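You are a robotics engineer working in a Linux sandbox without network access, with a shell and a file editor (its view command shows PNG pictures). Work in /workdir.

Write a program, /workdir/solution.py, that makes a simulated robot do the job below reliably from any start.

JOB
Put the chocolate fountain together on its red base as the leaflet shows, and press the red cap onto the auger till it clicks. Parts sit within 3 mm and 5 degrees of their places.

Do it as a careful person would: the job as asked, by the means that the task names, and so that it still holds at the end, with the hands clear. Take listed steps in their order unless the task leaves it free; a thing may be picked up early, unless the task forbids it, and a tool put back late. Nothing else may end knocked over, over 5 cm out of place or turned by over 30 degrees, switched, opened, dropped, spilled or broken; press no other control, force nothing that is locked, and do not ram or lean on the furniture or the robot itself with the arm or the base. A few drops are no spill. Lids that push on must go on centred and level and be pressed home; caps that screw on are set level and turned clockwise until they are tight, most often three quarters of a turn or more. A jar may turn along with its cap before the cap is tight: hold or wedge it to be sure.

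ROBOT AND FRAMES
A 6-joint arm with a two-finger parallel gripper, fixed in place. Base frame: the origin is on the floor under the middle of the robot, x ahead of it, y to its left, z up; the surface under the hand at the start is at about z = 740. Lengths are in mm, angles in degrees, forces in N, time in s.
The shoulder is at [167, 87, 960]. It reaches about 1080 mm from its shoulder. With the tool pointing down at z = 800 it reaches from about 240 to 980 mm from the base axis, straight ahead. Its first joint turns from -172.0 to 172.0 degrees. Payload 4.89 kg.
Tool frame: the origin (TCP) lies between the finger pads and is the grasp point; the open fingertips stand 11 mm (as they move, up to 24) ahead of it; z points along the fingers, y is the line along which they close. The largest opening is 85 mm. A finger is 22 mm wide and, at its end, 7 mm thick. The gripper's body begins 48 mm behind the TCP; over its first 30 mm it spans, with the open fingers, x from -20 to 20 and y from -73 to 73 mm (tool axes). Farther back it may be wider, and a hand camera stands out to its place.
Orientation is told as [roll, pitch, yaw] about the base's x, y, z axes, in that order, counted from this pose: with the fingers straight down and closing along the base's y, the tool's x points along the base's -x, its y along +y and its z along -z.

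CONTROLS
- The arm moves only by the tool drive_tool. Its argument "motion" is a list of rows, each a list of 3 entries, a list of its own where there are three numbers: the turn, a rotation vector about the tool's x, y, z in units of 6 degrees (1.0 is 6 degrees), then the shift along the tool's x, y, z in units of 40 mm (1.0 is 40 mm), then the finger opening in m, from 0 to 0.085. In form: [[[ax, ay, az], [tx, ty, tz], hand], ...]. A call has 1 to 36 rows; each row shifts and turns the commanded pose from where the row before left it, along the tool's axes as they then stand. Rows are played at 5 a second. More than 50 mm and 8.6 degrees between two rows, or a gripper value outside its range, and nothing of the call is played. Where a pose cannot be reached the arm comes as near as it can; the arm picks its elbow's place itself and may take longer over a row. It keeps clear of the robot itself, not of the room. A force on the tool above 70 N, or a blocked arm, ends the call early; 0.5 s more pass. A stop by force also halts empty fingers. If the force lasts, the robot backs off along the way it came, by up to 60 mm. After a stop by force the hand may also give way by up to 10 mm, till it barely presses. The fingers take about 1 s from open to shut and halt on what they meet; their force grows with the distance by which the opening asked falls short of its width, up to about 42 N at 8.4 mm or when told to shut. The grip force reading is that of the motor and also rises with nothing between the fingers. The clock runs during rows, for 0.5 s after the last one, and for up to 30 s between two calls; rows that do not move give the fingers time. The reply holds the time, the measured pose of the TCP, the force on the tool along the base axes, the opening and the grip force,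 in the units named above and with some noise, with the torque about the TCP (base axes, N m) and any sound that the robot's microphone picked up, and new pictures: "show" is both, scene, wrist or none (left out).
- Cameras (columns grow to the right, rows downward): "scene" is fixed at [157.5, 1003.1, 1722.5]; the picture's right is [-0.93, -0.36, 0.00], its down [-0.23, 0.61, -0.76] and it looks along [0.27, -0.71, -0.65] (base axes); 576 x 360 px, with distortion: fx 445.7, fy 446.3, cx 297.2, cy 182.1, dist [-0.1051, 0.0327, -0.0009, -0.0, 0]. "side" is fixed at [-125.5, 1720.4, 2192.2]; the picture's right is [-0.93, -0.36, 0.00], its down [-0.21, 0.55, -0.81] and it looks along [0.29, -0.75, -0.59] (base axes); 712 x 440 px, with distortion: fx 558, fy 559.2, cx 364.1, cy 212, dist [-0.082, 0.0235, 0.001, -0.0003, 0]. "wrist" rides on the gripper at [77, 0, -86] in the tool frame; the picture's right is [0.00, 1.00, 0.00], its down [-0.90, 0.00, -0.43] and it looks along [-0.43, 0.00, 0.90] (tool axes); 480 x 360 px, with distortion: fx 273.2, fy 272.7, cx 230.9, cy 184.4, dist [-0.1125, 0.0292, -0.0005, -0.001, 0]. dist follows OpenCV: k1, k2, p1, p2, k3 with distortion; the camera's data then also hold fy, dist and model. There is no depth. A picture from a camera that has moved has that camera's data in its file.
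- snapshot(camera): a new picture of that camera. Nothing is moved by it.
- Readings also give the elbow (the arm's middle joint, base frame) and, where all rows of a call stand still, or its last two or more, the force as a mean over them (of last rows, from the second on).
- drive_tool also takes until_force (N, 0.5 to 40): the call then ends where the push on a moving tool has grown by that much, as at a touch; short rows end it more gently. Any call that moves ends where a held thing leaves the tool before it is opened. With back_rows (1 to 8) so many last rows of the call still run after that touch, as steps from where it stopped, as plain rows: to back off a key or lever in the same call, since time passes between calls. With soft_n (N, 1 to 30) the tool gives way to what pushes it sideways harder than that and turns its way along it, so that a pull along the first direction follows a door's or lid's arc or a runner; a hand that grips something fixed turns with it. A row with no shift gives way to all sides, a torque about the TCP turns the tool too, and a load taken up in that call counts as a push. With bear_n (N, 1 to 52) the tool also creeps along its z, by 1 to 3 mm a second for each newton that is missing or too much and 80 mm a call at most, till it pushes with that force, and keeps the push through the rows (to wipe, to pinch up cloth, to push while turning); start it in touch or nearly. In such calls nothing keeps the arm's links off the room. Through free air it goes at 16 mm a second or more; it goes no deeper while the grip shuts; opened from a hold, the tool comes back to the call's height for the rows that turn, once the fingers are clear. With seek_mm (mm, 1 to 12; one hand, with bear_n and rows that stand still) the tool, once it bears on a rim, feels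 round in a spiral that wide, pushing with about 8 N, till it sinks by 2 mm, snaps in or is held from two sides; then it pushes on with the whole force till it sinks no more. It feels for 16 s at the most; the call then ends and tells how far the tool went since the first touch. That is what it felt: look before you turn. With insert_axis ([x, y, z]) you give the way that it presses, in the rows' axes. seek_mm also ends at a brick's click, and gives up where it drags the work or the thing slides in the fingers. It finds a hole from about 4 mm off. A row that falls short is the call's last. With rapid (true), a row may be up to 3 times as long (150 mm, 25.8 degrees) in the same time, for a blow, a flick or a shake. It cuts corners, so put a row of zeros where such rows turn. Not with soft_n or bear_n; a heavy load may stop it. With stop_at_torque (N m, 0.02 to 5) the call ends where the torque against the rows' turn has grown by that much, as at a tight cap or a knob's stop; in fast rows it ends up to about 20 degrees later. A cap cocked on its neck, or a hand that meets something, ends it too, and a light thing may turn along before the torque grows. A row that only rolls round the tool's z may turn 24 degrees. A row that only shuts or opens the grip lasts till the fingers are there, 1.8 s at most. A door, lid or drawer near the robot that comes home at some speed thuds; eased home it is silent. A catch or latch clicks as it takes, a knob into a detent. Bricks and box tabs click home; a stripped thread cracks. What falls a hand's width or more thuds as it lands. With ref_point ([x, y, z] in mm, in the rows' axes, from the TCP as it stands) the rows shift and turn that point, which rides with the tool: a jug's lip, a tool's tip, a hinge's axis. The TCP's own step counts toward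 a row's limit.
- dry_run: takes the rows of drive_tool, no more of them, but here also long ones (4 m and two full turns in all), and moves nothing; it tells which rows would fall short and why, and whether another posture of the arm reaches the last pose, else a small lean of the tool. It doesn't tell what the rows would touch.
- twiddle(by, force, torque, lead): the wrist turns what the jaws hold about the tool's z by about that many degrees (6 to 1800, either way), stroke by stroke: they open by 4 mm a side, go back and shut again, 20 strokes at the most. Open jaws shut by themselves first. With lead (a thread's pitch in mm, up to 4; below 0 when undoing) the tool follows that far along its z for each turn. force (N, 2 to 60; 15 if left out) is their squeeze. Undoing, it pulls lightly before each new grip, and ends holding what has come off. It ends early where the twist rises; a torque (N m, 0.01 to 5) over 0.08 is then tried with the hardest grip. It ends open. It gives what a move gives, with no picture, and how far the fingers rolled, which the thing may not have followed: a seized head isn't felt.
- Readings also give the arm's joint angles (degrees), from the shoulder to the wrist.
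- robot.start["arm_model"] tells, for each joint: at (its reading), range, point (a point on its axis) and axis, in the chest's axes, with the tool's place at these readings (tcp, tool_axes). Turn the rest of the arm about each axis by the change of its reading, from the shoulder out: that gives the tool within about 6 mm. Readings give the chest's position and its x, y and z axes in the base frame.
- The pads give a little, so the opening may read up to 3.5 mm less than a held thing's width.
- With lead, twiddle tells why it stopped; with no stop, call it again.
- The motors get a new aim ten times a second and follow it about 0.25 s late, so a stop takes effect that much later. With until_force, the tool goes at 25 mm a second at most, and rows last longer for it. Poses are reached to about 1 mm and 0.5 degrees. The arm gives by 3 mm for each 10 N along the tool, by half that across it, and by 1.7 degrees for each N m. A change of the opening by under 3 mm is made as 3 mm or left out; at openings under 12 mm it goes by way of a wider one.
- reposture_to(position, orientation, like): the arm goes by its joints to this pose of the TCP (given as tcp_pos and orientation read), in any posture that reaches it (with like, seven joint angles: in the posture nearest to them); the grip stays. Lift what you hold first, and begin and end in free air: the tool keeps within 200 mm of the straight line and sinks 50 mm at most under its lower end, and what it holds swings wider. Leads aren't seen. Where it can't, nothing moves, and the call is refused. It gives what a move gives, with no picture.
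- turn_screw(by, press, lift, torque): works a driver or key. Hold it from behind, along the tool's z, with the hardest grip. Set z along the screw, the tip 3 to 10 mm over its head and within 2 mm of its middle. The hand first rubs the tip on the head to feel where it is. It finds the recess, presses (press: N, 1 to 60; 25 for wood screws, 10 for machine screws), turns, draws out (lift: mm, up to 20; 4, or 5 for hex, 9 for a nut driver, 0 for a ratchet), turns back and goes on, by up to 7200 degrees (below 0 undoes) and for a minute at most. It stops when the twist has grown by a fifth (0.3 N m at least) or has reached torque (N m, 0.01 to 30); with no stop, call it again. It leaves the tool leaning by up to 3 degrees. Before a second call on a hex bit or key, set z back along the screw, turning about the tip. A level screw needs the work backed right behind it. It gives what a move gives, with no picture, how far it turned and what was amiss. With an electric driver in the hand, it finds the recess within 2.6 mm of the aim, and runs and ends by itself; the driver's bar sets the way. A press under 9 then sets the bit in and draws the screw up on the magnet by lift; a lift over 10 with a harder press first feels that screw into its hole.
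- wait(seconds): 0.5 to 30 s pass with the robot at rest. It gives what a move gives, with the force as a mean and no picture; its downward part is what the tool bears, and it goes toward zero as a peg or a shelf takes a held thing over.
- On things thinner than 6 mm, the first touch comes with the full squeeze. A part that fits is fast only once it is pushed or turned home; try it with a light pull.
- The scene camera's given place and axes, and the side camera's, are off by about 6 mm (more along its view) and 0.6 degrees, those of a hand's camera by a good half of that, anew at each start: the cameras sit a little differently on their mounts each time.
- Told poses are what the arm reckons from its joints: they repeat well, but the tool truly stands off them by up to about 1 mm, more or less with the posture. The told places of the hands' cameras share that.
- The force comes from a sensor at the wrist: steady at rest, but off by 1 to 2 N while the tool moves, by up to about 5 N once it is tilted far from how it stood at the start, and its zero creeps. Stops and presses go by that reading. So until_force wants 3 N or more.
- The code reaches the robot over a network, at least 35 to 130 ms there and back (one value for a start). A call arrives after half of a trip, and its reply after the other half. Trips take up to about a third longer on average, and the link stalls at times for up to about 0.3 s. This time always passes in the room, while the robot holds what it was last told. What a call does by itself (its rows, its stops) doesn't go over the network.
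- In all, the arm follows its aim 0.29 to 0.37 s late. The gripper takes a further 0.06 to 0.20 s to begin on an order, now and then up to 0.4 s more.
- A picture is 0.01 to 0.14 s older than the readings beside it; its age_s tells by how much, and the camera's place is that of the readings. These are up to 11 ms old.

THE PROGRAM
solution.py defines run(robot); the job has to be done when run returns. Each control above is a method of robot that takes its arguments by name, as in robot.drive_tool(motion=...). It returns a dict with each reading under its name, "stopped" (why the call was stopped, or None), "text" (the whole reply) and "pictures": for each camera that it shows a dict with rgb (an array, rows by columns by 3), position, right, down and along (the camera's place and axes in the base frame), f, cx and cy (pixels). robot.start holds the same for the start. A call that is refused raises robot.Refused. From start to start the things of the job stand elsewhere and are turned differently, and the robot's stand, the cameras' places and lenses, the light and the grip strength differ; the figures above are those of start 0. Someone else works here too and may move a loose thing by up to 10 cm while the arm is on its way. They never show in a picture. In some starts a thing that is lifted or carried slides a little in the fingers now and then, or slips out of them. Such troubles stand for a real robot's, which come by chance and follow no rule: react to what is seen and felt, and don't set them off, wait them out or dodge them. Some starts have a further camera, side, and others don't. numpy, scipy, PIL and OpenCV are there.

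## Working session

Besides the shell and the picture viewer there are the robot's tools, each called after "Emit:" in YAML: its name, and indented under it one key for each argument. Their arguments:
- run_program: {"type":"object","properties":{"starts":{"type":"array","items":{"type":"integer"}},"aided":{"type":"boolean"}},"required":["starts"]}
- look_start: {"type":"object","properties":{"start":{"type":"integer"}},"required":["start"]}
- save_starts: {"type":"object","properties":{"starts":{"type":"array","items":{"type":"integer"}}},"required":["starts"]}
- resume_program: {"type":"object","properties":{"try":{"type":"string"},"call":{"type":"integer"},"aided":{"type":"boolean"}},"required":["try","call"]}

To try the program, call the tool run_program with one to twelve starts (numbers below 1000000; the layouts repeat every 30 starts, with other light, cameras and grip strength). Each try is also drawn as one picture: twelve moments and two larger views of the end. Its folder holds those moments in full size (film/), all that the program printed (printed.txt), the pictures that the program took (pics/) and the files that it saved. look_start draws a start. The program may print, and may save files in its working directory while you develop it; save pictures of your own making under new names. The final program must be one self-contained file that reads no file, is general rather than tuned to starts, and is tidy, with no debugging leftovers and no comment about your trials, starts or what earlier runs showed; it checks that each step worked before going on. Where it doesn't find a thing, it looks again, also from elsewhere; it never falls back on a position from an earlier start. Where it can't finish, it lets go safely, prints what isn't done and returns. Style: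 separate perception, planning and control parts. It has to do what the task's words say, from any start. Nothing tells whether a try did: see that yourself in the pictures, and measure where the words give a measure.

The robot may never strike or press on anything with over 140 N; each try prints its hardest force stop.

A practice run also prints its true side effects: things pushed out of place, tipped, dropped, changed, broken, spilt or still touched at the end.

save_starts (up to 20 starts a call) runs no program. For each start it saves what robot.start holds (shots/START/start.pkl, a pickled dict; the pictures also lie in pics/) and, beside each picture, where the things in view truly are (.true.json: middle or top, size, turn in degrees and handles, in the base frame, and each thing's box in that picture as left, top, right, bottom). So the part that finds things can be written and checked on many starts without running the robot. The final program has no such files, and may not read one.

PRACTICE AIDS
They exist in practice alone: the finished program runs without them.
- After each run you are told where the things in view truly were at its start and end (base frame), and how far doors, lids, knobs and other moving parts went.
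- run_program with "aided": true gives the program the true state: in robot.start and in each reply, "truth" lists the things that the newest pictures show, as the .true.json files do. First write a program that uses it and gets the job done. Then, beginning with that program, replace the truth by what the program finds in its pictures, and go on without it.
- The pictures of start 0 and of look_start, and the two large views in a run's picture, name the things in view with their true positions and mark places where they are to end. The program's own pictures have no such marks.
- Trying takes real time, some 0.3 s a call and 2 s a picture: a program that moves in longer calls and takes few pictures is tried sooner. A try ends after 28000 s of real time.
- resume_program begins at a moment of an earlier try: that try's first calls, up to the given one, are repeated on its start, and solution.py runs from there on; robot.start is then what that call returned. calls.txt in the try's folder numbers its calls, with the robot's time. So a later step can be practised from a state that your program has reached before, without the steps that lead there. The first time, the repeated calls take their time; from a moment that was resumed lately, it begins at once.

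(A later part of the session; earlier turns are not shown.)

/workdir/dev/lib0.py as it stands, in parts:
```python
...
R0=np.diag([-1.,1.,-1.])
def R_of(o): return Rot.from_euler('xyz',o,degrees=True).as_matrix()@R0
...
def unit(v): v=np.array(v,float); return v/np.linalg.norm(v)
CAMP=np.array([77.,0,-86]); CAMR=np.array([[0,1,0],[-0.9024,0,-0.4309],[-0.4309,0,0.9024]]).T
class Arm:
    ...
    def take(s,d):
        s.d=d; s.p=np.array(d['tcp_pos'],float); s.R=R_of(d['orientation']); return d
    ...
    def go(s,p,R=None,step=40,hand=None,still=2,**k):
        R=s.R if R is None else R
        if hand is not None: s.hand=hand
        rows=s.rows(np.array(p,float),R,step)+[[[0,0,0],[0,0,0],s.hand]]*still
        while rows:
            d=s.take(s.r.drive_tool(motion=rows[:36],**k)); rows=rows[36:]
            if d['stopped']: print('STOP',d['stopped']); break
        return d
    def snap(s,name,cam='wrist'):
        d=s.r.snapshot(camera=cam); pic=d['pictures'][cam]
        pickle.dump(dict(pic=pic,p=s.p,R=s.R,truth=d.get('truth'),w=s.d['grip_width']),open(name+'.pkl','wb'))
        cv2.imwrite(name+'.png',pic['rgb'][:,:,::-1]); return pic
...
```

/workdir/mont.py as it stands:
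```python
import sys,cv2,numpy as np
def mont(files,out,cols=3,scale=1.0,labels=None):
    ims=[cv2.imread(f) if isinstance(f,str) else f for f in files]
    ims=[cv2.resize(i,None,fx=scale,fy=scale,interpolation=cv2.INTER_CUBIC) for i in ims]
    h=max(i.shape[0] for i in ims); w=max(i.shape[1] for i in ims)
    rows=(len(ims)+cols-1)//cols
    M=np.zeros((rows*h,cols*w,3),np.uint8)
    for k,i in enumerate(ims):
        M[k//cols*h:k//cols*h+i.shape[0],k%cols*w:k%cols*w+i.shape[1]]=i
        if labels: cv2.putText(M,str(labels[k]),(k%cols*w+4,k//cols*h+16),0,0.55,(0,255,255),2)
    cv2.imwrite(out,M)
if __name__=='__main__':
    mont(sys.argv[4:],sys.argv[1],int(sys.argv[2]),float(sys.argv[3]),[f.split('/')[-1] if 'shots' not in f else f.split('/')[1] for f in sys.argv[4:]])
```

View /workdir/v/a.png

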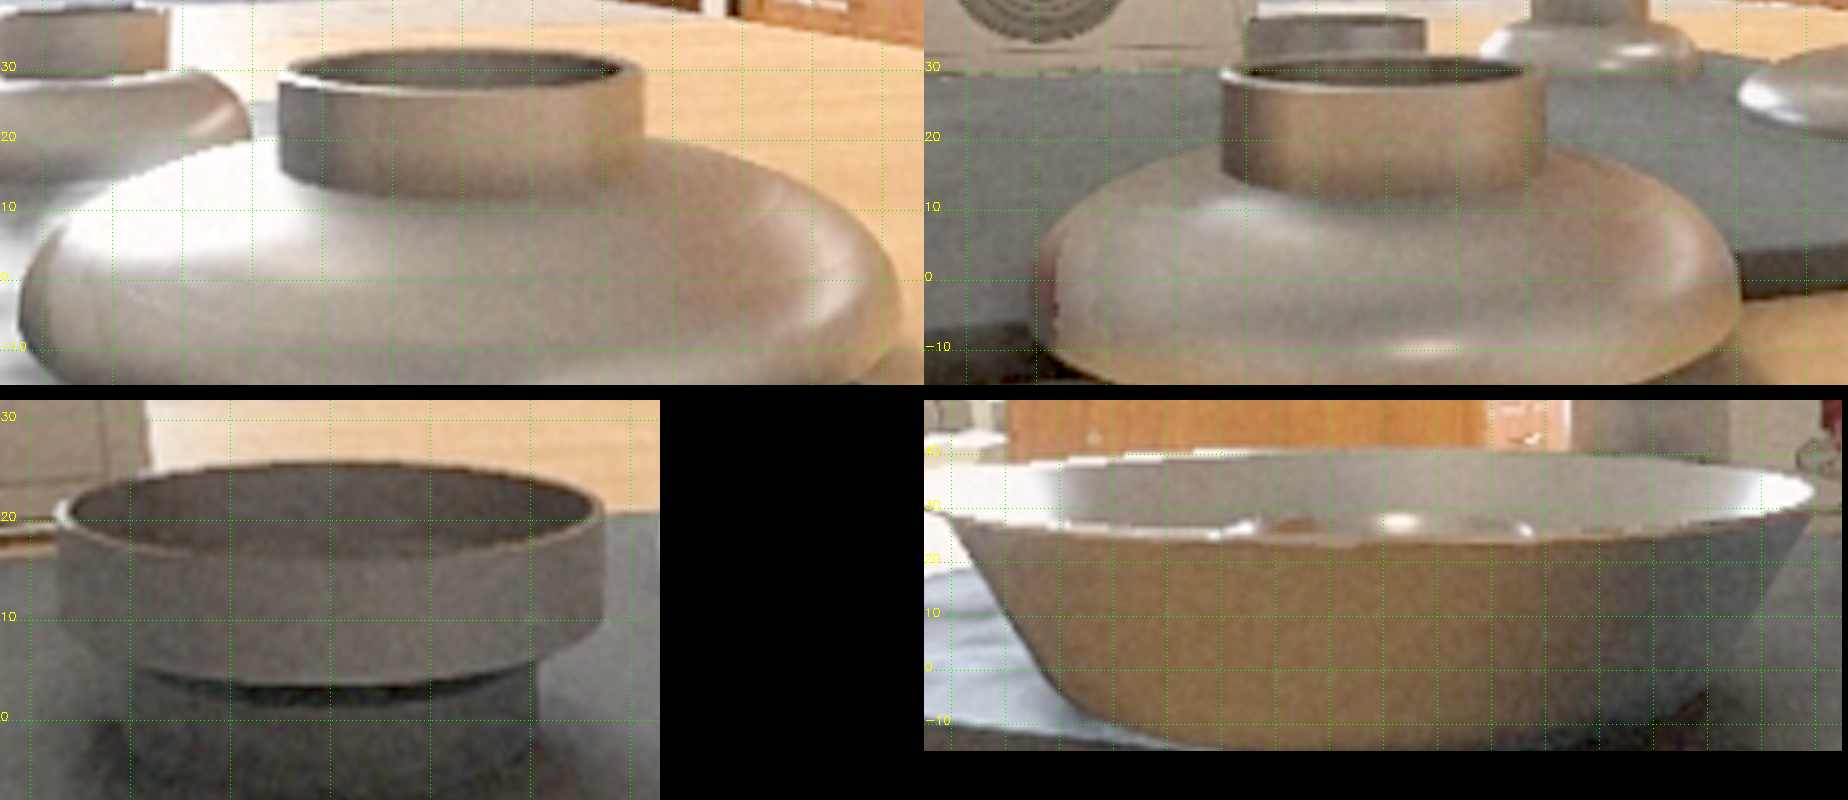

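```bash
cd /workdir; cat > dev/e4.py <<'E'
def run(robot):
    a=Arm(robot)
    def pr(n,d): print(n,d['t'],d['tcp_pos'],d['orientation'],d['force'],d['joint angles'])
    Z=[[0,0,0],[0,0,0],0.085]
    pr('go',a.go([660,30,1000],R0,still=0))
    pr('wait',a.take(robot.wait(seconds=1)))
    pr('zero',a.take(robot.drive_tool(motion=[Z])))
    pr('zero',a.take(robot.drive_tool(motion=[Z]*5)))
    for i in range(3): pr('corr',a.go([660,30,1000],R0,still=0))
    for i in range(4): pr('+.3',a.take(robot.drive_tool(motion=[[[0,0,0],[0,0.3/40,0],0.085]])))
    for i in range(3): pr('down10',a.take(robot.drive_tool(motion=[[[0,0,0],[0,0,2/40],0.085]]*5)))
    for i in range(3): pr('down10uf',a.take(robot.drive_tool(motion=[[[0,0,0],[0,0,2/40],0.085]]*5,until_force=5)))
    for i in range(3): pr('corr',a.go([700,-100,950],R_of([0,0,60]),still=0))
    for i in range(3): pr('corr',a.go([700,100,950],R_of([0,-30,-60]),still=0))
    d=robot.snapshot(camera='wrist'); print(list(d), d['text'])
    print(robot.dry_run(motion=[[[0,0,40],[0,0,0],0.085]]))
    print(robot.dry_run(motion=[[[0,0,1],[0,0,0],0.085]]))
E
cat dev/lib0.py dev/e4.py > solution.py
```

```text
(no output)
```

Emit:
run_program:
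  starts: [7]
  aided: true

```text
start 7: the program ran to its end; ended at 35 s after 26 calls; force stops 0; side effects: none; picture: runs/006_start7/film.png
truly, at the start (base frame, mm): fountain base middle [659.0, 33.0, 793.0], turned -92.0 degrees; fountain basin middle [627.0, 256.0, 767.0], turned -170.0 degrees; auger middle [803.0, 154.0, 825.0], turned -92.0 degrees; fountain tower middle [806.0, 234.0, 820.0], turned -92.0 degrees; large tier middle [649.0, -316.0, 764.0], turned -103.0 degrees; middle tier middle [561.0, -122.0, 764.0], turned -22.0 degrees; small tier middle [775.0, -271.0, 764.0], turned -92.0 degrees; fountain crown middle [748.0, -172.0, 760.0], turned 94.0 degrees; auger cap middle [788.0, -4.0, 760.0], turned -149.0 degrees
truly, at the end (base frame, mm): fountain base middle [659.0, 33.0, 793.0], turned -92.0 degrees; fountain basin middle [627.0, 256.0, 767.0], turned -170.0 degrees; auger middle [803.0, 154.0, 825.0], turned -92.0 degrees; fountain tower middle [806.0, 234.0, 820.0], turned -92.0 degrees; large tier middle [649.0, -316.0, 764.0], turned -103.0 degrees; middle tier middle [561.0, -122.0, 764.0], turned -22.0 degrees; small tier middle [775.0, -271.0, 764.0], turned -92.0 degrees; fountain crown middle [748.0, -172.0, 760.0], turned 94.0 degrees; auger cap middle [788.0, -4.0, 760.0], turned -149.0 degrees; dark draining board middle [704.0, 32.0, 754.0], turned -92.0 degrees; fountain leaflet middle [978.0, 26.0, 873.0], turned -90.0 degrees
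 98.0, 30.0], 'yaw': -22.0, 'tilt': 0, 'foot_top_z': [749.0, 779.0]}, {'name': 'small tier', 'centre': [775.0, -271.0, 764.0], 'size': [76.0, 76.0, 30.0], 'yaw': -92.0, 'tilt': 0, 'foot_top_z': [749.0, 779.0]}, {'name': 'fountain crown', 'centre': [748.0, -172.0, 760.0], 'size': [54.0, 54.0, 22.0], 'yaw': 94.0, 'tilt': 0, 'foot_top_z': [749.0, 771.0]}, {'name': 'auger cap', 'centre': [788.0, -4.0, 760.0], 'size': [22.0, 22.0, 28.0], 'yaw': -149.0, 'tilt': 90, 'foot_top_z': [749.0, 771.0]}, {'name': 'dark draining board', 'centre': [704.0, 32.0, 754.0], 'size': [760.0, 280.0, 29.0], 'yaw': -92.0, 'tilt': 0, 'foot_top_z': [740.0, 769.0]}, {'name': 'fountain leaflet', 'centre': [978.0, 26.0, 873.0], 'size': [420.0, 193.0, 265.0], 'yaw': -90.0, 'tilt': 0, 'foot_top_z': [740.0, 1005.0]}], 'pictures': {}}
{'stopped': None, 'text': 'every row is in reach', 'every row is in reach': '', 'truth': [{'name': 'fountain base', 'centre': [659.0, 33.0, 793.0], 'size': [130.0, 130.0, 88.0], 'yaw': -92.0, 'tilt': 0, 'foot_top_z': [749.0, 837.0]}, {'name': 'fountain basin', 'centre': [627.0, 256.0, 767.0], 'size': [160.0, 160.0, 36.0], 'yaw': -170.0, 'tilt': 0, 'foot_top_z': [749.0, 785.0]}, {'name': 'auger', 'centre': [803.0, 154.0, 825.0], 'size': [24.0, 24.0, 152.0], 'yaw': -92.0, 'tilt': 0, 'foot_top_z': [749.0, 901.0]}, {'name': 'fountain tower', 'centre': [806.0, 234.0, 820.0], 'size': [51.0, 51.0, 142.0], 'yaw': -92.0, 'tilt': 0, 'foot_top_z': [749.0, 891.0]}, {'name': 'large tier', 'centre': [649.0, -316.0, 764.0], 'size': [120.0, 120.0, 30.0], 'yaw': -103.0, 'tilt': 0, 'foot_top_z': [749.0, 779.0]}, {'name': 'middle tier', 'centre': [561.0, -122.0, 764.0], 'size': [98.0, 98.0, 30.0], 'yaw': -22.0, 'tilt': 0, 'foot_top_z': [749.0, 779.0]}, {'name': 'small tier', 'centre': [775.0, -271.0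, 764.0], 'size': [76.0, 76.0, 30.0], 'yaw': -92.0, 'tilt': 0, 'foot_top_z': [749.0, 779.0]}, {'name': 'fountain crown', 'centre': [748.0, -172.0, 760.0], 'size': [54.0, 54.0, 22.0], 'yaw': 94.0, 'tilt': 0, 'foot_top_z': [749.0, 771.0]}, {'name': 'auger cap', 'centre': [788.0, -4.0, 760.0], 'size': [22.0, 22.0, 28.0], 'yaw': -149.0, 'tilt': 90, 'foot_top_z': [749.0, 771.0]}, {'name': 'dark draining board', 'centre': [704.0, 32.0, 754.0], 'size': [760.0, 280.0, 29.0], 'yaw': -92.0, 'tilt': 0, 'foot_top_z': [740.0, 769.0]}, {'name': 'fountain leaflet', 'centre': [978.0, 26.0, 873.0], 'size': [420.0, 193.0, 265.0], 'yaw': -90.0, 'tilt': 0, 'foot_top_z': [740.0, 1005.0]}], 'pictures': {}}
```

```bash
cd /workdir; cut -c1-900 $(ls -d runs/* | tail -1)/printed.txt | head -30
```

```text
go 2.7 [659.8, 31.0, 999.8] [-0.1, 0.1, 0.0] [-0.3, -0.2, -0.6] [-9.9, 15.7, 0.0, 93.2, 108.8, 90.1, -9.9]
wait 4.3 [659.7, 30.5, 1000.0] [0.0, 0.0, 0.0] [-0.3, -0.2, -0.2] [-10.0, 15.6, 0.0, 93.4, 109.0, 90.0, -10.0]
zero 5.2 [659.7, 30.5, 1000.0] [0.0, 0.0, 0.0] [-0.2, -0.5, -0.3] [-10.0, 15.6, 0.0, 93.4, 109.0, 90.0, -10.0]
zero 6.9 [659.7, 30.5, 1000.0] [0.0, 0.0, 0.0] [0.0, -0.4, 0.0] [-10.0, 15.6, 0.0, 93.4, 109.0, 90.0, -10.0]
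corr 7.8 [659.7, 30.5, 1000.0] [0.0, 0.0, 0.0] [-0.2, -0.9, 0.0] [-10.0, 15.6, 0.0, 93.4, 109.0, 90.0, -10.0]
corr 8.8 [659.8, 29.6, 1000.1] [0.0, 0.0, 0.0] [0.0, -0.2, 0.0] [-10.1, 15.6, 0.0, 93.3, 109.0, 90.0, -10.1]
corr 9.7 [660.8, 29.8, 999.9] [0.0, 0.0, 0.0] [-0.3, 0.2, 0.1] [-10.0, 15.8, 0.0, 93.1, 108.9, 90.0, -10.0]
+.3 10.6 [660.8, 29.8, 1000.0] [0.0, 0.0, 0.0] [-0.1, 0.3, 0.2] [-10.0, 15.8, 0.0, 93.1, 108.9, 90.0, -10.0]
+.3 11.6 [660.5, 30.6, 1000.0] [0.0, 0.0, 0.0] [0.1, -0.1, 0.2] [-9.9, 15.7, 0.0, 93.2, 108.9, 90.0, -9.9]
+.3 12.5 [660.5, 30.6, 1000.0] [0.0, 0.0, 0.0] [-0.4, 0.0, 0.5] [-9.9, 15.7, 0.0, 93.2, 108.9, 90.0, -9.9]
+.3 13.4 [660.5, 30.6, 1000.0] [0.0, 0.0, 0.0] [-0.2, 0.2, 0.2] [-9.9, 15.7, 0.0, 93.2, 108.9, 90.0, -9.9]
down10 15.1 [660.5, 30.7, 990.5] [0.0, 0.0, 0.0] [-0.8, 0.3, 0.5] [-9.9, 16.2, 0.0, 94.1, 110.3, 90.0, -9.9]
down10 16.9 [660.2, 30.9, 979.9] [0.0, 0.0, 0.0] [0.3, 0.0, 0.7] [-9.9, 16.7, 0.0, 95.1, 111.8, 90.0, -9.9]
down10 18.6 [660.5, 30.6, 969.8] [0.0, 0.0, 0.0] [-0.2, -0.1, 0.1] [-9.9, 17.2, 0.0, 95.9, 113.2, 90.0, -9.9]
down10uf 20.3 [660.6, 30.6, 959.9] [0.0, 0.0, 0.0] [-0.4, 0.2, 0.5] [-10.0, 17.8, 0.0, 96.8, 114.5, 90.0, -9.9]
down10uf 22.0 [660.5, 31.4, 950.2] [0.0, 0.0, 0.0] [0.5, -0.3, 0.8] [-9.9, 18.3, 0.0, 97.6, 115.9, 90.0, -9.9]
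down10uf 23.8 [660.2, 31.4, 940.1] [0.0, 0.0, 0.0] [0.5, 0.2, 0.2] [-9.9, 18.9, 0.0, 98.4, 117.4, 90.0, -9.9]
corr 26.3 [700.4, -100.4, 949.6] [0.1, -0.1, 60.2] [0.2, 0.1, 0.0] [-20.9, 24.3, 0.0, 89.1, 113.3, 89.9, -81.1]
corr 27.2 [700.0, -99.4, 949.9] [0.1, 0.0, 59.7] [-0.3, 0.2, 0.0] [-20.8, 24.2, 0.0, 89.2, 113.4, 90.0, -80.5]
corr 28.1 [700.3, -100.2, 950.7] [-0.3, 0.3, 60.2] [-0.1, 0.0, 0.0] [-20.7, 24.1, 0.0, 89.3, 113.7, 90.3, -80.9]
corr 32.5 [699.8, 100.0, 950.5] [0.0, -29.8, -60.1] [-1.5, 0.1, 0.0] [6.8, 23.8, 0.0, 98.6, 135.1, 117.2, 63.8]
corr 33.4 [699.9, 99.3, 950.4] [0.0, -29.8, -60.0] [-1.2, 0.5, 0.2] [6.7, 23.8, 0.0, 98.7, 135.2, 117.1, 63.6]
corr 34.3 [700.3, 100.7, 949.3] [-0.1, -30.3, -59.9] [-1.1, -0.1, 0.4] [7.0, 24.0, 0.0, 98.7, 135.4, 117.7, 63.8]
['stopped', 'text', 'taken', 'truth', 'pictures'] taken
{'stopped': None, 'text': 'would fall short: row 1 (row 1: joint 6 at its end (1 is at the shoulder); short by 1.0 mm and 128.0 degrees; another posture of the arm reaches the last pose)', 'would fall short': 'row 1 (row 1: joint 6 at its end (1 is at the shoulder); short by 1.0 mm and 128.0 degrees; another posture of the arm reaches the last pose)', 'truth': [{'name': 'fountain base', 'centre': [659.0, 33.0, 793.0], 'size': [130.0, 130.0, 88.0], 'yaw': -92.0, 'tilt': 0, 'foot_top_z': [749.0, 837.0]}, {'name': 'fountain basin', 'centre': [627.0, 256.0, 767.0], 'size': [160.0, 160.0, 36.0], 'yaw': -170.0, 'tilt': 0, 'foot_top_z': [749.0, 785.0]}, {'name': 'auger', 'centre': [803.0, 154.0, 825.0], 'size': [24.0, 24.0, 152.0], 'yaw': -92.0, 'tilt': 0, 'foot_top_z': [749.0, 901.0]}, {'name': 'fountain tower', 'centre': [806.0, 234.0, 820.0], 'size': [51.0, 51.0, 142.0], 'yaw': -92.0, 'tilt'
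{'stopped': None, 'text': 'every row is in reach', 'every row is in reach': '', 'truth': [{'name': 'fountain base', 'centre': [659.0, 33.0, 793.0], 'size': [130.0, 130.0, 88.0], 'yaw': -92.0, 'tilt': 0, 'foot_top_z': [749.0, 837.0]}, {'name': 'fountain basin', 'centre': [627.0, 256.0, 767.0], 'size': [160.0, 160.0, 36.0], 'yaw': -170.0, 'tilt': 0, 'foot_top_z': [749.0, 785.0]}, {'name': 'auger', 'centre': [803.0, 154.0, 825.0], 'size': [24.0, 24.0, 152.0], 'yaw': -92.0, 'tilt': 0, 'foot_top_z': [749.0, 901.0]}, {'name': 'fountain tower', 'centre': [806.0, 234.0, 820.0], 'size': [51.0, 51.0, 142.0], 'yaw': -92.0, 'tilt': 0, 'foot_top_z': [749.0, 891.0]}, {'name': 'large tier', 'centre': [649.0, -316.0, 764.0], 'size': [120.0, 120.0, 30.0], 'yaw': -103.0, 'tilt': 0, 'foot_top_z': [749.0, 779.0]}, {'name': 'middle tier', 'centre': [561.0, -122.0, 764.0], 'size': [98.0, 98.0, 30.0], 'yaw': -
```

```bash
cd /workdir; cat >> dev/lib0.py <<'E'
class Arm2(Arm):
    def __init__(s,robot):
        super().__init__(robot); s.ap=s.p.copy(); s.aR=s.R.copy()
    def go(s,p,R=None,step=40,hand=None,still=0,**k):
        R=s.aR if R is None else R; p=np.array(p,float)
        if hand is not None: s.hand=hand
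        rows=s.rows(p,R,step,p0=s.ap,R0_=s.aR)+[[[0,0,0],[0,0,0],s.hand]]*still
        s.ap,s.aR=p,R
        while rows:
            d=s.take(s.r.drive_tool(motion=rows[:36],**k)); rows=rows[36:]
            if d['stopped']: s.ap,s.aR=s.p.copy(),s.R.copy(); break
        return d
    def grip(s,w): return s.go(s.ap,hand=w/1000,still=2)
    def pr(s,n):
        d=s.d; ex={k:v for k,v in d.items() if k not in('text','truth','pictures','t','tcp_pos','orientation','force','torque','grip_width','grasp_force','joint angles','elbow','chest position','chest axes','mean force','stopped') and not k.startswith('joints allow')}
        open('log.txt','a').write(' '.join(map(str,(n,d['t'],d['tcp_pos'],d['orientation'],'F',d['force'],d['torque'],'w',d['grip_width'],d['grasp_force'],d['stopped'],ex or '','\n'))))
def tip(w): return 11+np.sqrt(57.5**2-(w/2-5.5)**2)-44
E
cat > dev/e5.py <<'E'
def run(robot):
    a=Arm2(robot)
    B=np.array([659.1,33.0,749])
    P=[('basin',(626.94,256.24),58.4,8,62,30),('au',(803,154),24,120,70,22),('tw',(805.5,233.5),32.4,118,65.5,160),('lt',(648.8,-316.05),51,21,108.5,105),('mt',(561,-122.4),45,20,136.5,75),('st',(774.7,-271.15),39,20,164.5,50),('cr',(747.5,-172.2),54,10,199.5,28)]
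    for n,c,w,zt,seat,ins in P:
        zg=zt+tip(w); H=1170 if n=='tw' else 1080
        a.go([a.ap[0],a.ap[1],1080],R0); a.go([c[0],c[1],1080],hand=(w+16)/1000); a.go([c[0],c[1],749+zg+60],still=2); a.snap(n+'_pre')
        a.go([c[0],c[1],749+zg],step=10,until_force=6); a.pr(n+' down')
        a.grip(0); a.pr('grip'); off=np.array([c[0],c[1],749])-a.p
        a.snap(n+'_grip')
        a.go(a.ap+[0,0,40],step=8); a.go([c[0],c[1],max(H,749+zg+seat+ins+30)],still=3); a.pr('lifted'); a.snap(n+'_lift')
        T=B+[0,0,seat]-off
        a.go([T[0],T[1],a.ap[2]]); a.go(T+[0,0,ins+8],still=3); a.pr('hover'); a.snap(n+'_hover')
        a.go(T+[0,0,-5],step=3,until_force=6); a.pr('insert gap %.1f'%(a.p[2]-T[2]))
        if a.p[2]-T[2]>4 and n!='lt':
            a.go(a.ap,still=4,bear_n=10,seek_mm=4); a.pr('seek gap %.1f'%(a.p[2]-T[2]))
            if a.p[2]-T[2]>4: a.go(np.r_[a.ap[:2],T[2]-5],step=3,until_force=6); a.pr('insert gap %.1f'%(a.p[2]-T[2]))
        a.snap(n+'_in')
        a.grip(w+14); a.pr('open'); a.go(a.ap+[0,0,30],step=10); a.go([a.ap[0],a.ap[1],1080],still=2); a.snap(n+'_done')
E
cat dev/lib0.py dev/e5.py > solution.py
```

```text
(no output)
```

Emit:
run_program:
  starts: [7]
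  aided: true

```text
start 7: the program ran to its end; ended at 213 s after 134 calls; force stops 0; side effects: none; picture: runs/007_start7/film.png
truly, at the start (base frame, mm): fountain base middle [659.0, 33.0, 793.0], turned -92.0 degrees; fountain basin middle [627.0, 256.0, 767.0], turned -170.0 degrees; auger middle [803.0, 154.0, 825.0], turned -92.0 degrees; fountain tower middle [806.0, 234.0, 820.0], turned -92.0 degrees; large tier middle [649.0, -316.0, 764.0], turned -103.0 degrees; middle tier middle [561.0, -122.0, 764.0], turned -22.0 degrees; small tier middle [775.0, -271.0, 764.0], turned -92.0 degrees; fountain crown middle [748.0, -172.0, 760.0], turned 94.0 degrees; auger cap middle [788.0, -4.0, 760.0], turned -149.0 degrees
truly, at the end (base frame, mm): fountain base middle [659.0, 33.0, 793.0], turned -92.0 degrees; fountain basin middle [659.0, 33.0, 829.0], turned -169.0 degrees; auger middle [659.0, 33.0, 895.0], turned -92.0 degrees; fountain tower middle [659.0, 33.0, 886.0], turned -92.0 degrees; large tier middle [659.0, 33.0, 872.0], turned -102.0 degrees; middle tier middle [659.0, 33.0, 900.0], turned -22.0 degrees; small tier middle [659.0, 33.0, 927.0], turned -92.0 degrees; fountain crown middle [659.0, 33.0, 960.0], turned 97.0 degrees; auger cap middle [786.0, -3.0, 760.0], turned 151.0 degrees; dark draining board middle [704.0, 32.0, 754.0], turned -92.0 degrees; fountain leaflet middle [978.0, 26.0, 873.0], turned -90.0 degrees
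```

```bash
cd /workdir; cut -c1-330 $(ls -d runs/* | tail -1)/log.txt
```

```text
basin down 10.5 [626.6, 256.1, 776.7] [0.0, 0.0, 0.0] F [-0.7, 0.2, 0.6] [-0.04, -0.09, 0.01] w 74.5 0.1 None  
grip 12.4 [626.6, 256.1, 776.6] [0.0, 0.0, 0.0] F [-0.6, 0.7, 1.1] [0.0, -0.04, 0.06] w 58.1 34.1 None  
lifted 16.9 [626.4, 256.2, 1080.3] [0.0, 0.0, 0.0] F [-0.5, 0.8, -2.5] [-0.11, -0.1, 0.01] w 58.1 34.3 None  
hover 21.5 [658.0, 33.3, 876.7] [0.0, 0.0, 0.0] F [-0.7, 0.2, -1.4] [-0.01, -0.11, 0.05] w 58.1 33.9 None  
insert gap 4.0 25.0 [658.5, 33.1, 842.6] [0.0, 0.0, 0.0] F [-0.5, -0.1, -1.3] [0.02, -0.07, 0.03] w 58.1 33.6 stopped in row 14: the force on the tool changed by as much as was asked; the commanded pose now lies on the row's line, as far along as the tool got {'stopped in row 14': "the force on the tool changed by as much as was
open 26.6 [658.6, 33.1, 842.8] [0.0, 0.0, 0.0] F [-0.4, -0.1, 0.6] [0.02, -0.07, 0.03] w 72.4 0.1 None  
au down 38.1 [803.1, 153.9, 893.2] [0.0, 0.0, 0.0] F [0.4, 0.0, 0.9] [-0.03, 0.06, 0.03] w 40.2 0.0 None  
grip 40.0 [803.1, 153.9, 893.2] [0.0, 0.0, 0.0] F [0.7, -0.2, 0.9] [0.01, 0.1, 0.03] w 24.1 34.5 None  
lifted 44.0 [803.0, 153.9, 1080.0] [0.0, 0.0, 0.0] F [-0.5, 0.4, -0.1] [-0.06, -0.07, 0.03] w 24.1 35.1 None  
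hover 47.7 [659.2, 33.2, 993.2] [0.0, 0.0, 0.0] F [-0.8, 0.1, 0.7] [-0.02, -0.13, 0.03] w 24.1 34.7 None  
insert gap -0.4 51.0 [658.9, 32.9, 962.8] [0.0, -0.1, 0.0] F [0.7, -0.1, 0.9] [0.04, -0.04, 0.05] w 24.1 34.9 stopped in row 12: the force on the tool changed by as much as was asked; the commanded pose now lies on the row's line, as far along as the tool got {'stopped in row 12': "the force on the tool changed by as much as was
open 52.8 [658.9, 32.9, 962.9] [0.0, -0.1, 0.0] F [0.2, 0.1, 0.3] [-0.01, 0.03, 0.04] w 38.5 0.0 None  
tw down 65.0 [805.6, 232.5, 890.8] [0.0, 0.1, 0.0] F [0.0, 0.3, 0.4] [-0.07, 0.0, 0.01] w 48.3 0.0 None  
grip 67.9 [805.3, 233.7, 891.0] [-0.1, 0.0, 0.0] F [0.6, 0.2, 0.5] [-0.19, 0.01, 0.02] w 32.9 34.7 None  
lifted 72.2 [805.9, 234.2, 1169.7] [0.0, 0.1, 0.0] F [0.2, -0.1, -1.4] [0.0, 0.0, 0.03] w 32.9 34.6 None  
hover 76.1 [659.2, 33.8, 1124.3] [0.0, 0.1, 0.0] F [0.5, 0.3, -0.3] [-0.08, 0.07, 0.02] w 32.9 34.8 None  
insert gap 0.1 89.2 [659.3, 33.6, 956.6] [0.0, 0.0, 0.0] F [-0.3, 0.1, 0.0] [-0.04, -0.08, 0.04] w 32.9 34.3 stopped in row 22: the force on the tool changed by as much as was asked; the commanded pose now lies on the row's line, as far along as the tool got {'stopped in row 22': "the force on the tool changed by as much as was 
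open 90.9 [659.3, 33.6, 956.6] [0.0, 0.0, 0.0] F [-0.3, 0.5, 1.0] [-0.1, -0.03, 0.03] w 46.5 0.0 None  
lt down 103.0 [647.8, -316.0, 790.8] [0.0, 0.0, 0.0] F [0.4, -0.5, 0.9] [0.05, 0.07, 0.03] w 67.2 0.0 None  
grip 104.7 [647.7, -315.9, 790.9] [0.1, 0.0, 0.0] F [-0.4, -0.3, 1.3] [0.04, -0.03, 0.03] w 52.1 33.9 None  
lifted 109.2 [648.1, -316.1, 1080.2] [0.1, 0.0, 0.0] F [0.0, -0.2, -0.9] [0.0, 0.0, 0.03] w 52.1 34.4 None  
hover 113.6 [657.0, 32.3, 1012.5] [0.1, 0.0, 0.0] F [-0.3, 0.1, 0.0] [-0.05, -0.07, 0.05] w 52.1 33.6 None  
insert gap 23.4 120.7 [657.5, 32.5, 922.8] [0.1, 0.0, 0.0] F [-0.7, -0.4, 1.7] [0.08, -0.1, 0.06] w 52.1 33.6 stopped in row 33: the force on the tool changed by as much as was asked; the commanded pose now lies on the row's line, as far along as the tool got {'stopped in row 33': "the force on the tool changed by as much as was
open 122.5 [657.5, 32.5, 922.8] [0.1, 0.0, 0.0] F [-0.4, -0.9, 1.0] [0.11, -0.06, 0.06] w 65.1 0.1 None  
mt down 134.0 [560.0, -122.6, 791.0] [0.1, 0.0, 0.0] F [0.0, 0.5, 1.0] [-0.11, 0.01, 0.03] w 61.2 0.2 None  
grip 135.8 [560.0, -122.4, 791.1] [0.1, 0.0, 0.0] F [0.2, 0.0, 1.2] [-0.06, 0.0, 0.02] w 46.5 34.3 None  
lifted 140.4 [560.2, -121.9, 1079.8] [0.1, 0.0, 0.0] F [-0.5, -0.4, -0.4] [0.04, -0.05, 0.04] w 46.5 33.5 None  
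hover 143.9 [657.9, 33.9, 1010.7] [0.1, 0.0, 0.0] F [0.6, -0.4, 0.3] [0.02, 0.1, 0.02] w 46.5 34.7 None  
insert gap -0.5 150.9 [657.8, 33.4, 927.1] [0.1, 0.0, 0.0] F [0.2, 0.4, 1.5] [-0.1, 0.01, 0.03] w 46.5 34.0 stopped in row 30: the force on the tool changed by as much as was asked; the commanded pose now lies on the row's line, as far along as the tool got {'stopped in row 30': "the force on the tool changed by as much as was a
open 152.9 [657.8, 33.4, 927.1] [0.1, 0.0, 0.0] F [0.3, 0.3, 0.9] [-0.09, 0.06, 0.03] w 59.5 0.1 None  
st down 165.2 [774.4, -271.0, 792.6] [-0.1, 0.2, 0.0] F [-0.5, 0.0, 0.9] [-0.02, -0.08, 0.03] w 55.6 0.1 None  
grip 166.9 [774.4, -270.9, 792.7] [-0.1, 0.2, 0.0] F [-0.5, 0.0, 0.7] [-0.02, -0.08, 0.02] w 40.2 34.5 None  
lifted 171.4 [774.8, -269.5, 1081.3] [-0.1, 0.2, 0.0] F [-0.3, -0.2, -0.7] [-0.02, -0.06, 0.03] w 40.2 35.0 None  
hover 175.7 [658.0, 33.9, 1015.9] [-0.1, 0.2, 0.0] F [0.4, -0.3, 0.5] [0.03, 0.05, 0.04] w 40.2 34.4 None  
insert gap -1.6 181.1 [658.9, 33.6, 955.6] [-0.1, 0.2, 0.0] F [-0.1, 0.1, 1.1] [-0.06, -0.04, 0.06] w 40.2 34.8 stopped in row 21: the force on the tool changed by as much as was asked; the commanded pose now lies on the row's line, as far along as the tool got {'stopped in row 21': "the force on the tool changed by as much as w
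open 182.9 [658.9, 33.6, 955.6] [-0.1, 0.2, 0.0] F [-0.2, 0.4, 0.7] [-0.09, -0.03, 0.06] w 53.5 0.1 None  
cr down 194.8 [747.3, -172.2, 779.8] [0.1, -0.2, 0.0] F [-0.3, -0.3, 1.5] [0.02, -0.05, 0.02] w 70.3 0.0 None  
grip 196.7 [747.3, -172.1, 779.9] [0.1, -0.2, 0.0] F [-0.6, -0.2, 1.6] [0.0, -0.08, 0.03] w 53.9 34.1 None  
lifted 201.2 [747.2, -171.7, 1080.2] [0.1, -0.2, 0.0] F [0.1, -0.2, -0.6] [0.01, 0.01, 0.02] w 53.5 33.0 None  
hover 205.0 [658.6, 33.0, 1015.0] [0.1, -0.3, 0.0] F [0.1, -0.3, 0.4] [0.02, 0.03, 0.04] w 53.5 33.1 None  
insert gap 0.6 208.6 [658.8, 33.0, 980.0] [0.1, -0.3, 0.0] F [0.3, -0.1, 0.7] [-0.01, -0.01, 0.04] w 53.5 33.0 stopped in row 14: the force on the tool changed by as much as was asked; the commanded pose now lies on the row's line, as far along as the tool got {'stopped in row 14': "the force on the tool changed by as much as wa
open 210.4 [658.8, 32.9, 980.0] [0.1, -0.3, 0.0] F [0.4, -0.2, 0.3] [0.01, 0.04, 0.04] w 68.2 0.1 None  
```

```bash
cd /workdir; python3 -c "
from mont import *
r='runs/007_start7/'
def c(n): return cv2.imread(r+n+'.png')[70:350,101:361].copy()
N=[n+'_'+v for v in('lift','hover','done') for n in ('basin','au','tw','lt','cr')]
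mont([c(n) for n in N],'v/a.png',5,1.45,N)
"
```

```text
(no output)
```

View /workdir/v/a.png

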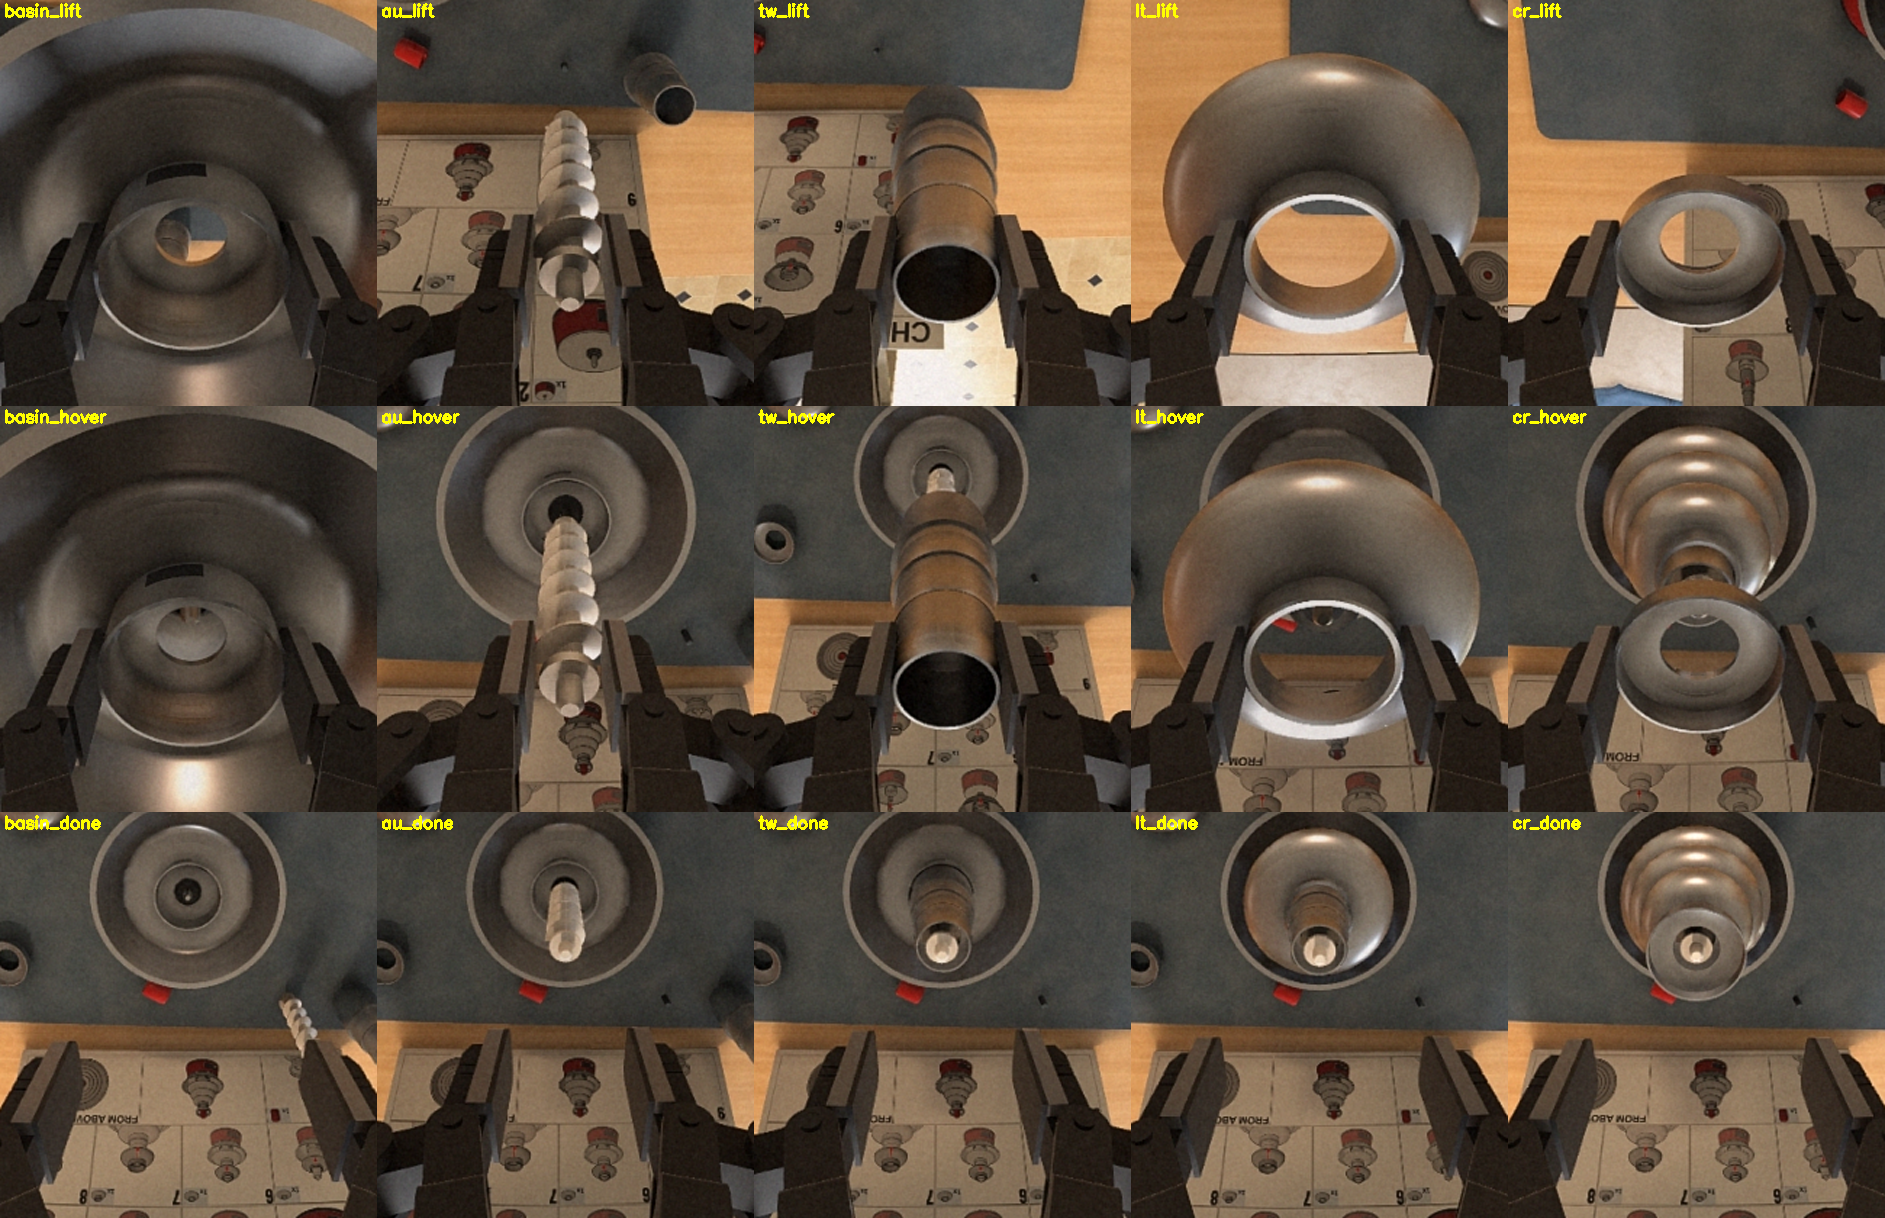

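```bash
cd /workdir; cat > dev/e6.py <<'E'
def run(robot):
    a=Arm2(robot)
    T={}
    def snap(n):
        d=a.go(a.ap,still=1,show='wrist'); pic=d['pictures']['wrist']
        for t in d['truth']: T[t['name']]=t
        pickle.dump(dict(pic=pic,p=a.p,R=a.R,w=d['grip_width'],q=d['joint angles']),open(n+'.pkl','wb'))
    a.go([a.ap[0],a.ap[1],1110])
    for k,y in enumerate((-280,-60,160,380)):
        a.go([620,y,1085],R_of([0,10,0]),still=2); snap('ov%d'%k)
    pickle.dump(T,open('truth.pkl','wb'))
    if FULL:
        def view(n,tgt,dist,o):
            R=R_of(o); Rc=R@CAMR; p=np.array(tgt)-dist*unit(Rc@[0,-0.12,1])-R@CAMP
            z=max(p[2],960)
            a.go([a.ap[0],a.ap[1],max(z,a.ap[2])]); a.go([p[0],p[1],max(z,a.ap[2])],R); a.go(p,still=2); snap(n)
        B=np.array(T['fountain base']['centre'])+[0,0,18]; az=np.degrees(np.arctan2(B[1],B[0]))-12
        for k,(yaw,pt) in enumerate([(0,15),(0,-15),(70,0),(140,10),(70,-20),(-70,-20),(-70,15),(-140,10),(-60,0)]):
            view('cal%d'%k,B,270,[0,pt,yaw+az])
        a.go(a.ap,R_of([0,0,0]))
        for n,key in [('fountain basin','basin'),('fountain tower','tw'),('auger','au'),('auger cap','cap'),('fountain crown','cr'),('small tier','st'),('large tier','lt'),('middle tier','mt')]:
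            if n not in T: continue
            c=np.array(T[n]['centre']); top=T[n]['foot_top_z'][1]
            z=max(top+70,935 if key in('cap','cr','basin') else 850); z=z+30 if c[0]>860 and z>900 else z
            for k,(dx,dy) in enumerate([(-25,-45),(-25,45)]):
                a.go([a.ap[0],a.ap[1],max(975,a.ap[2])]); a.go([c[0]+dx,c[1]+dy,975],R_of([0,-8 if c[0]>850 else 0,0])); a.go([c[0]+dx,c[1]+dy,z],still=2); snap(key+str(k))
        a.go([a.ap[0],a.ap[1],1000]); a.go([400,0,1000],R_of([0,10,0]),still=2); snap('fing85'); a.grip(30); snap('fing30')
        pickle.dump(T,open('truth.pkl','wb'))
E
(cat dev/lib0.py; echo FULL=True; cat dev/e6.py) > solution.py
```

```text
(no output)
```

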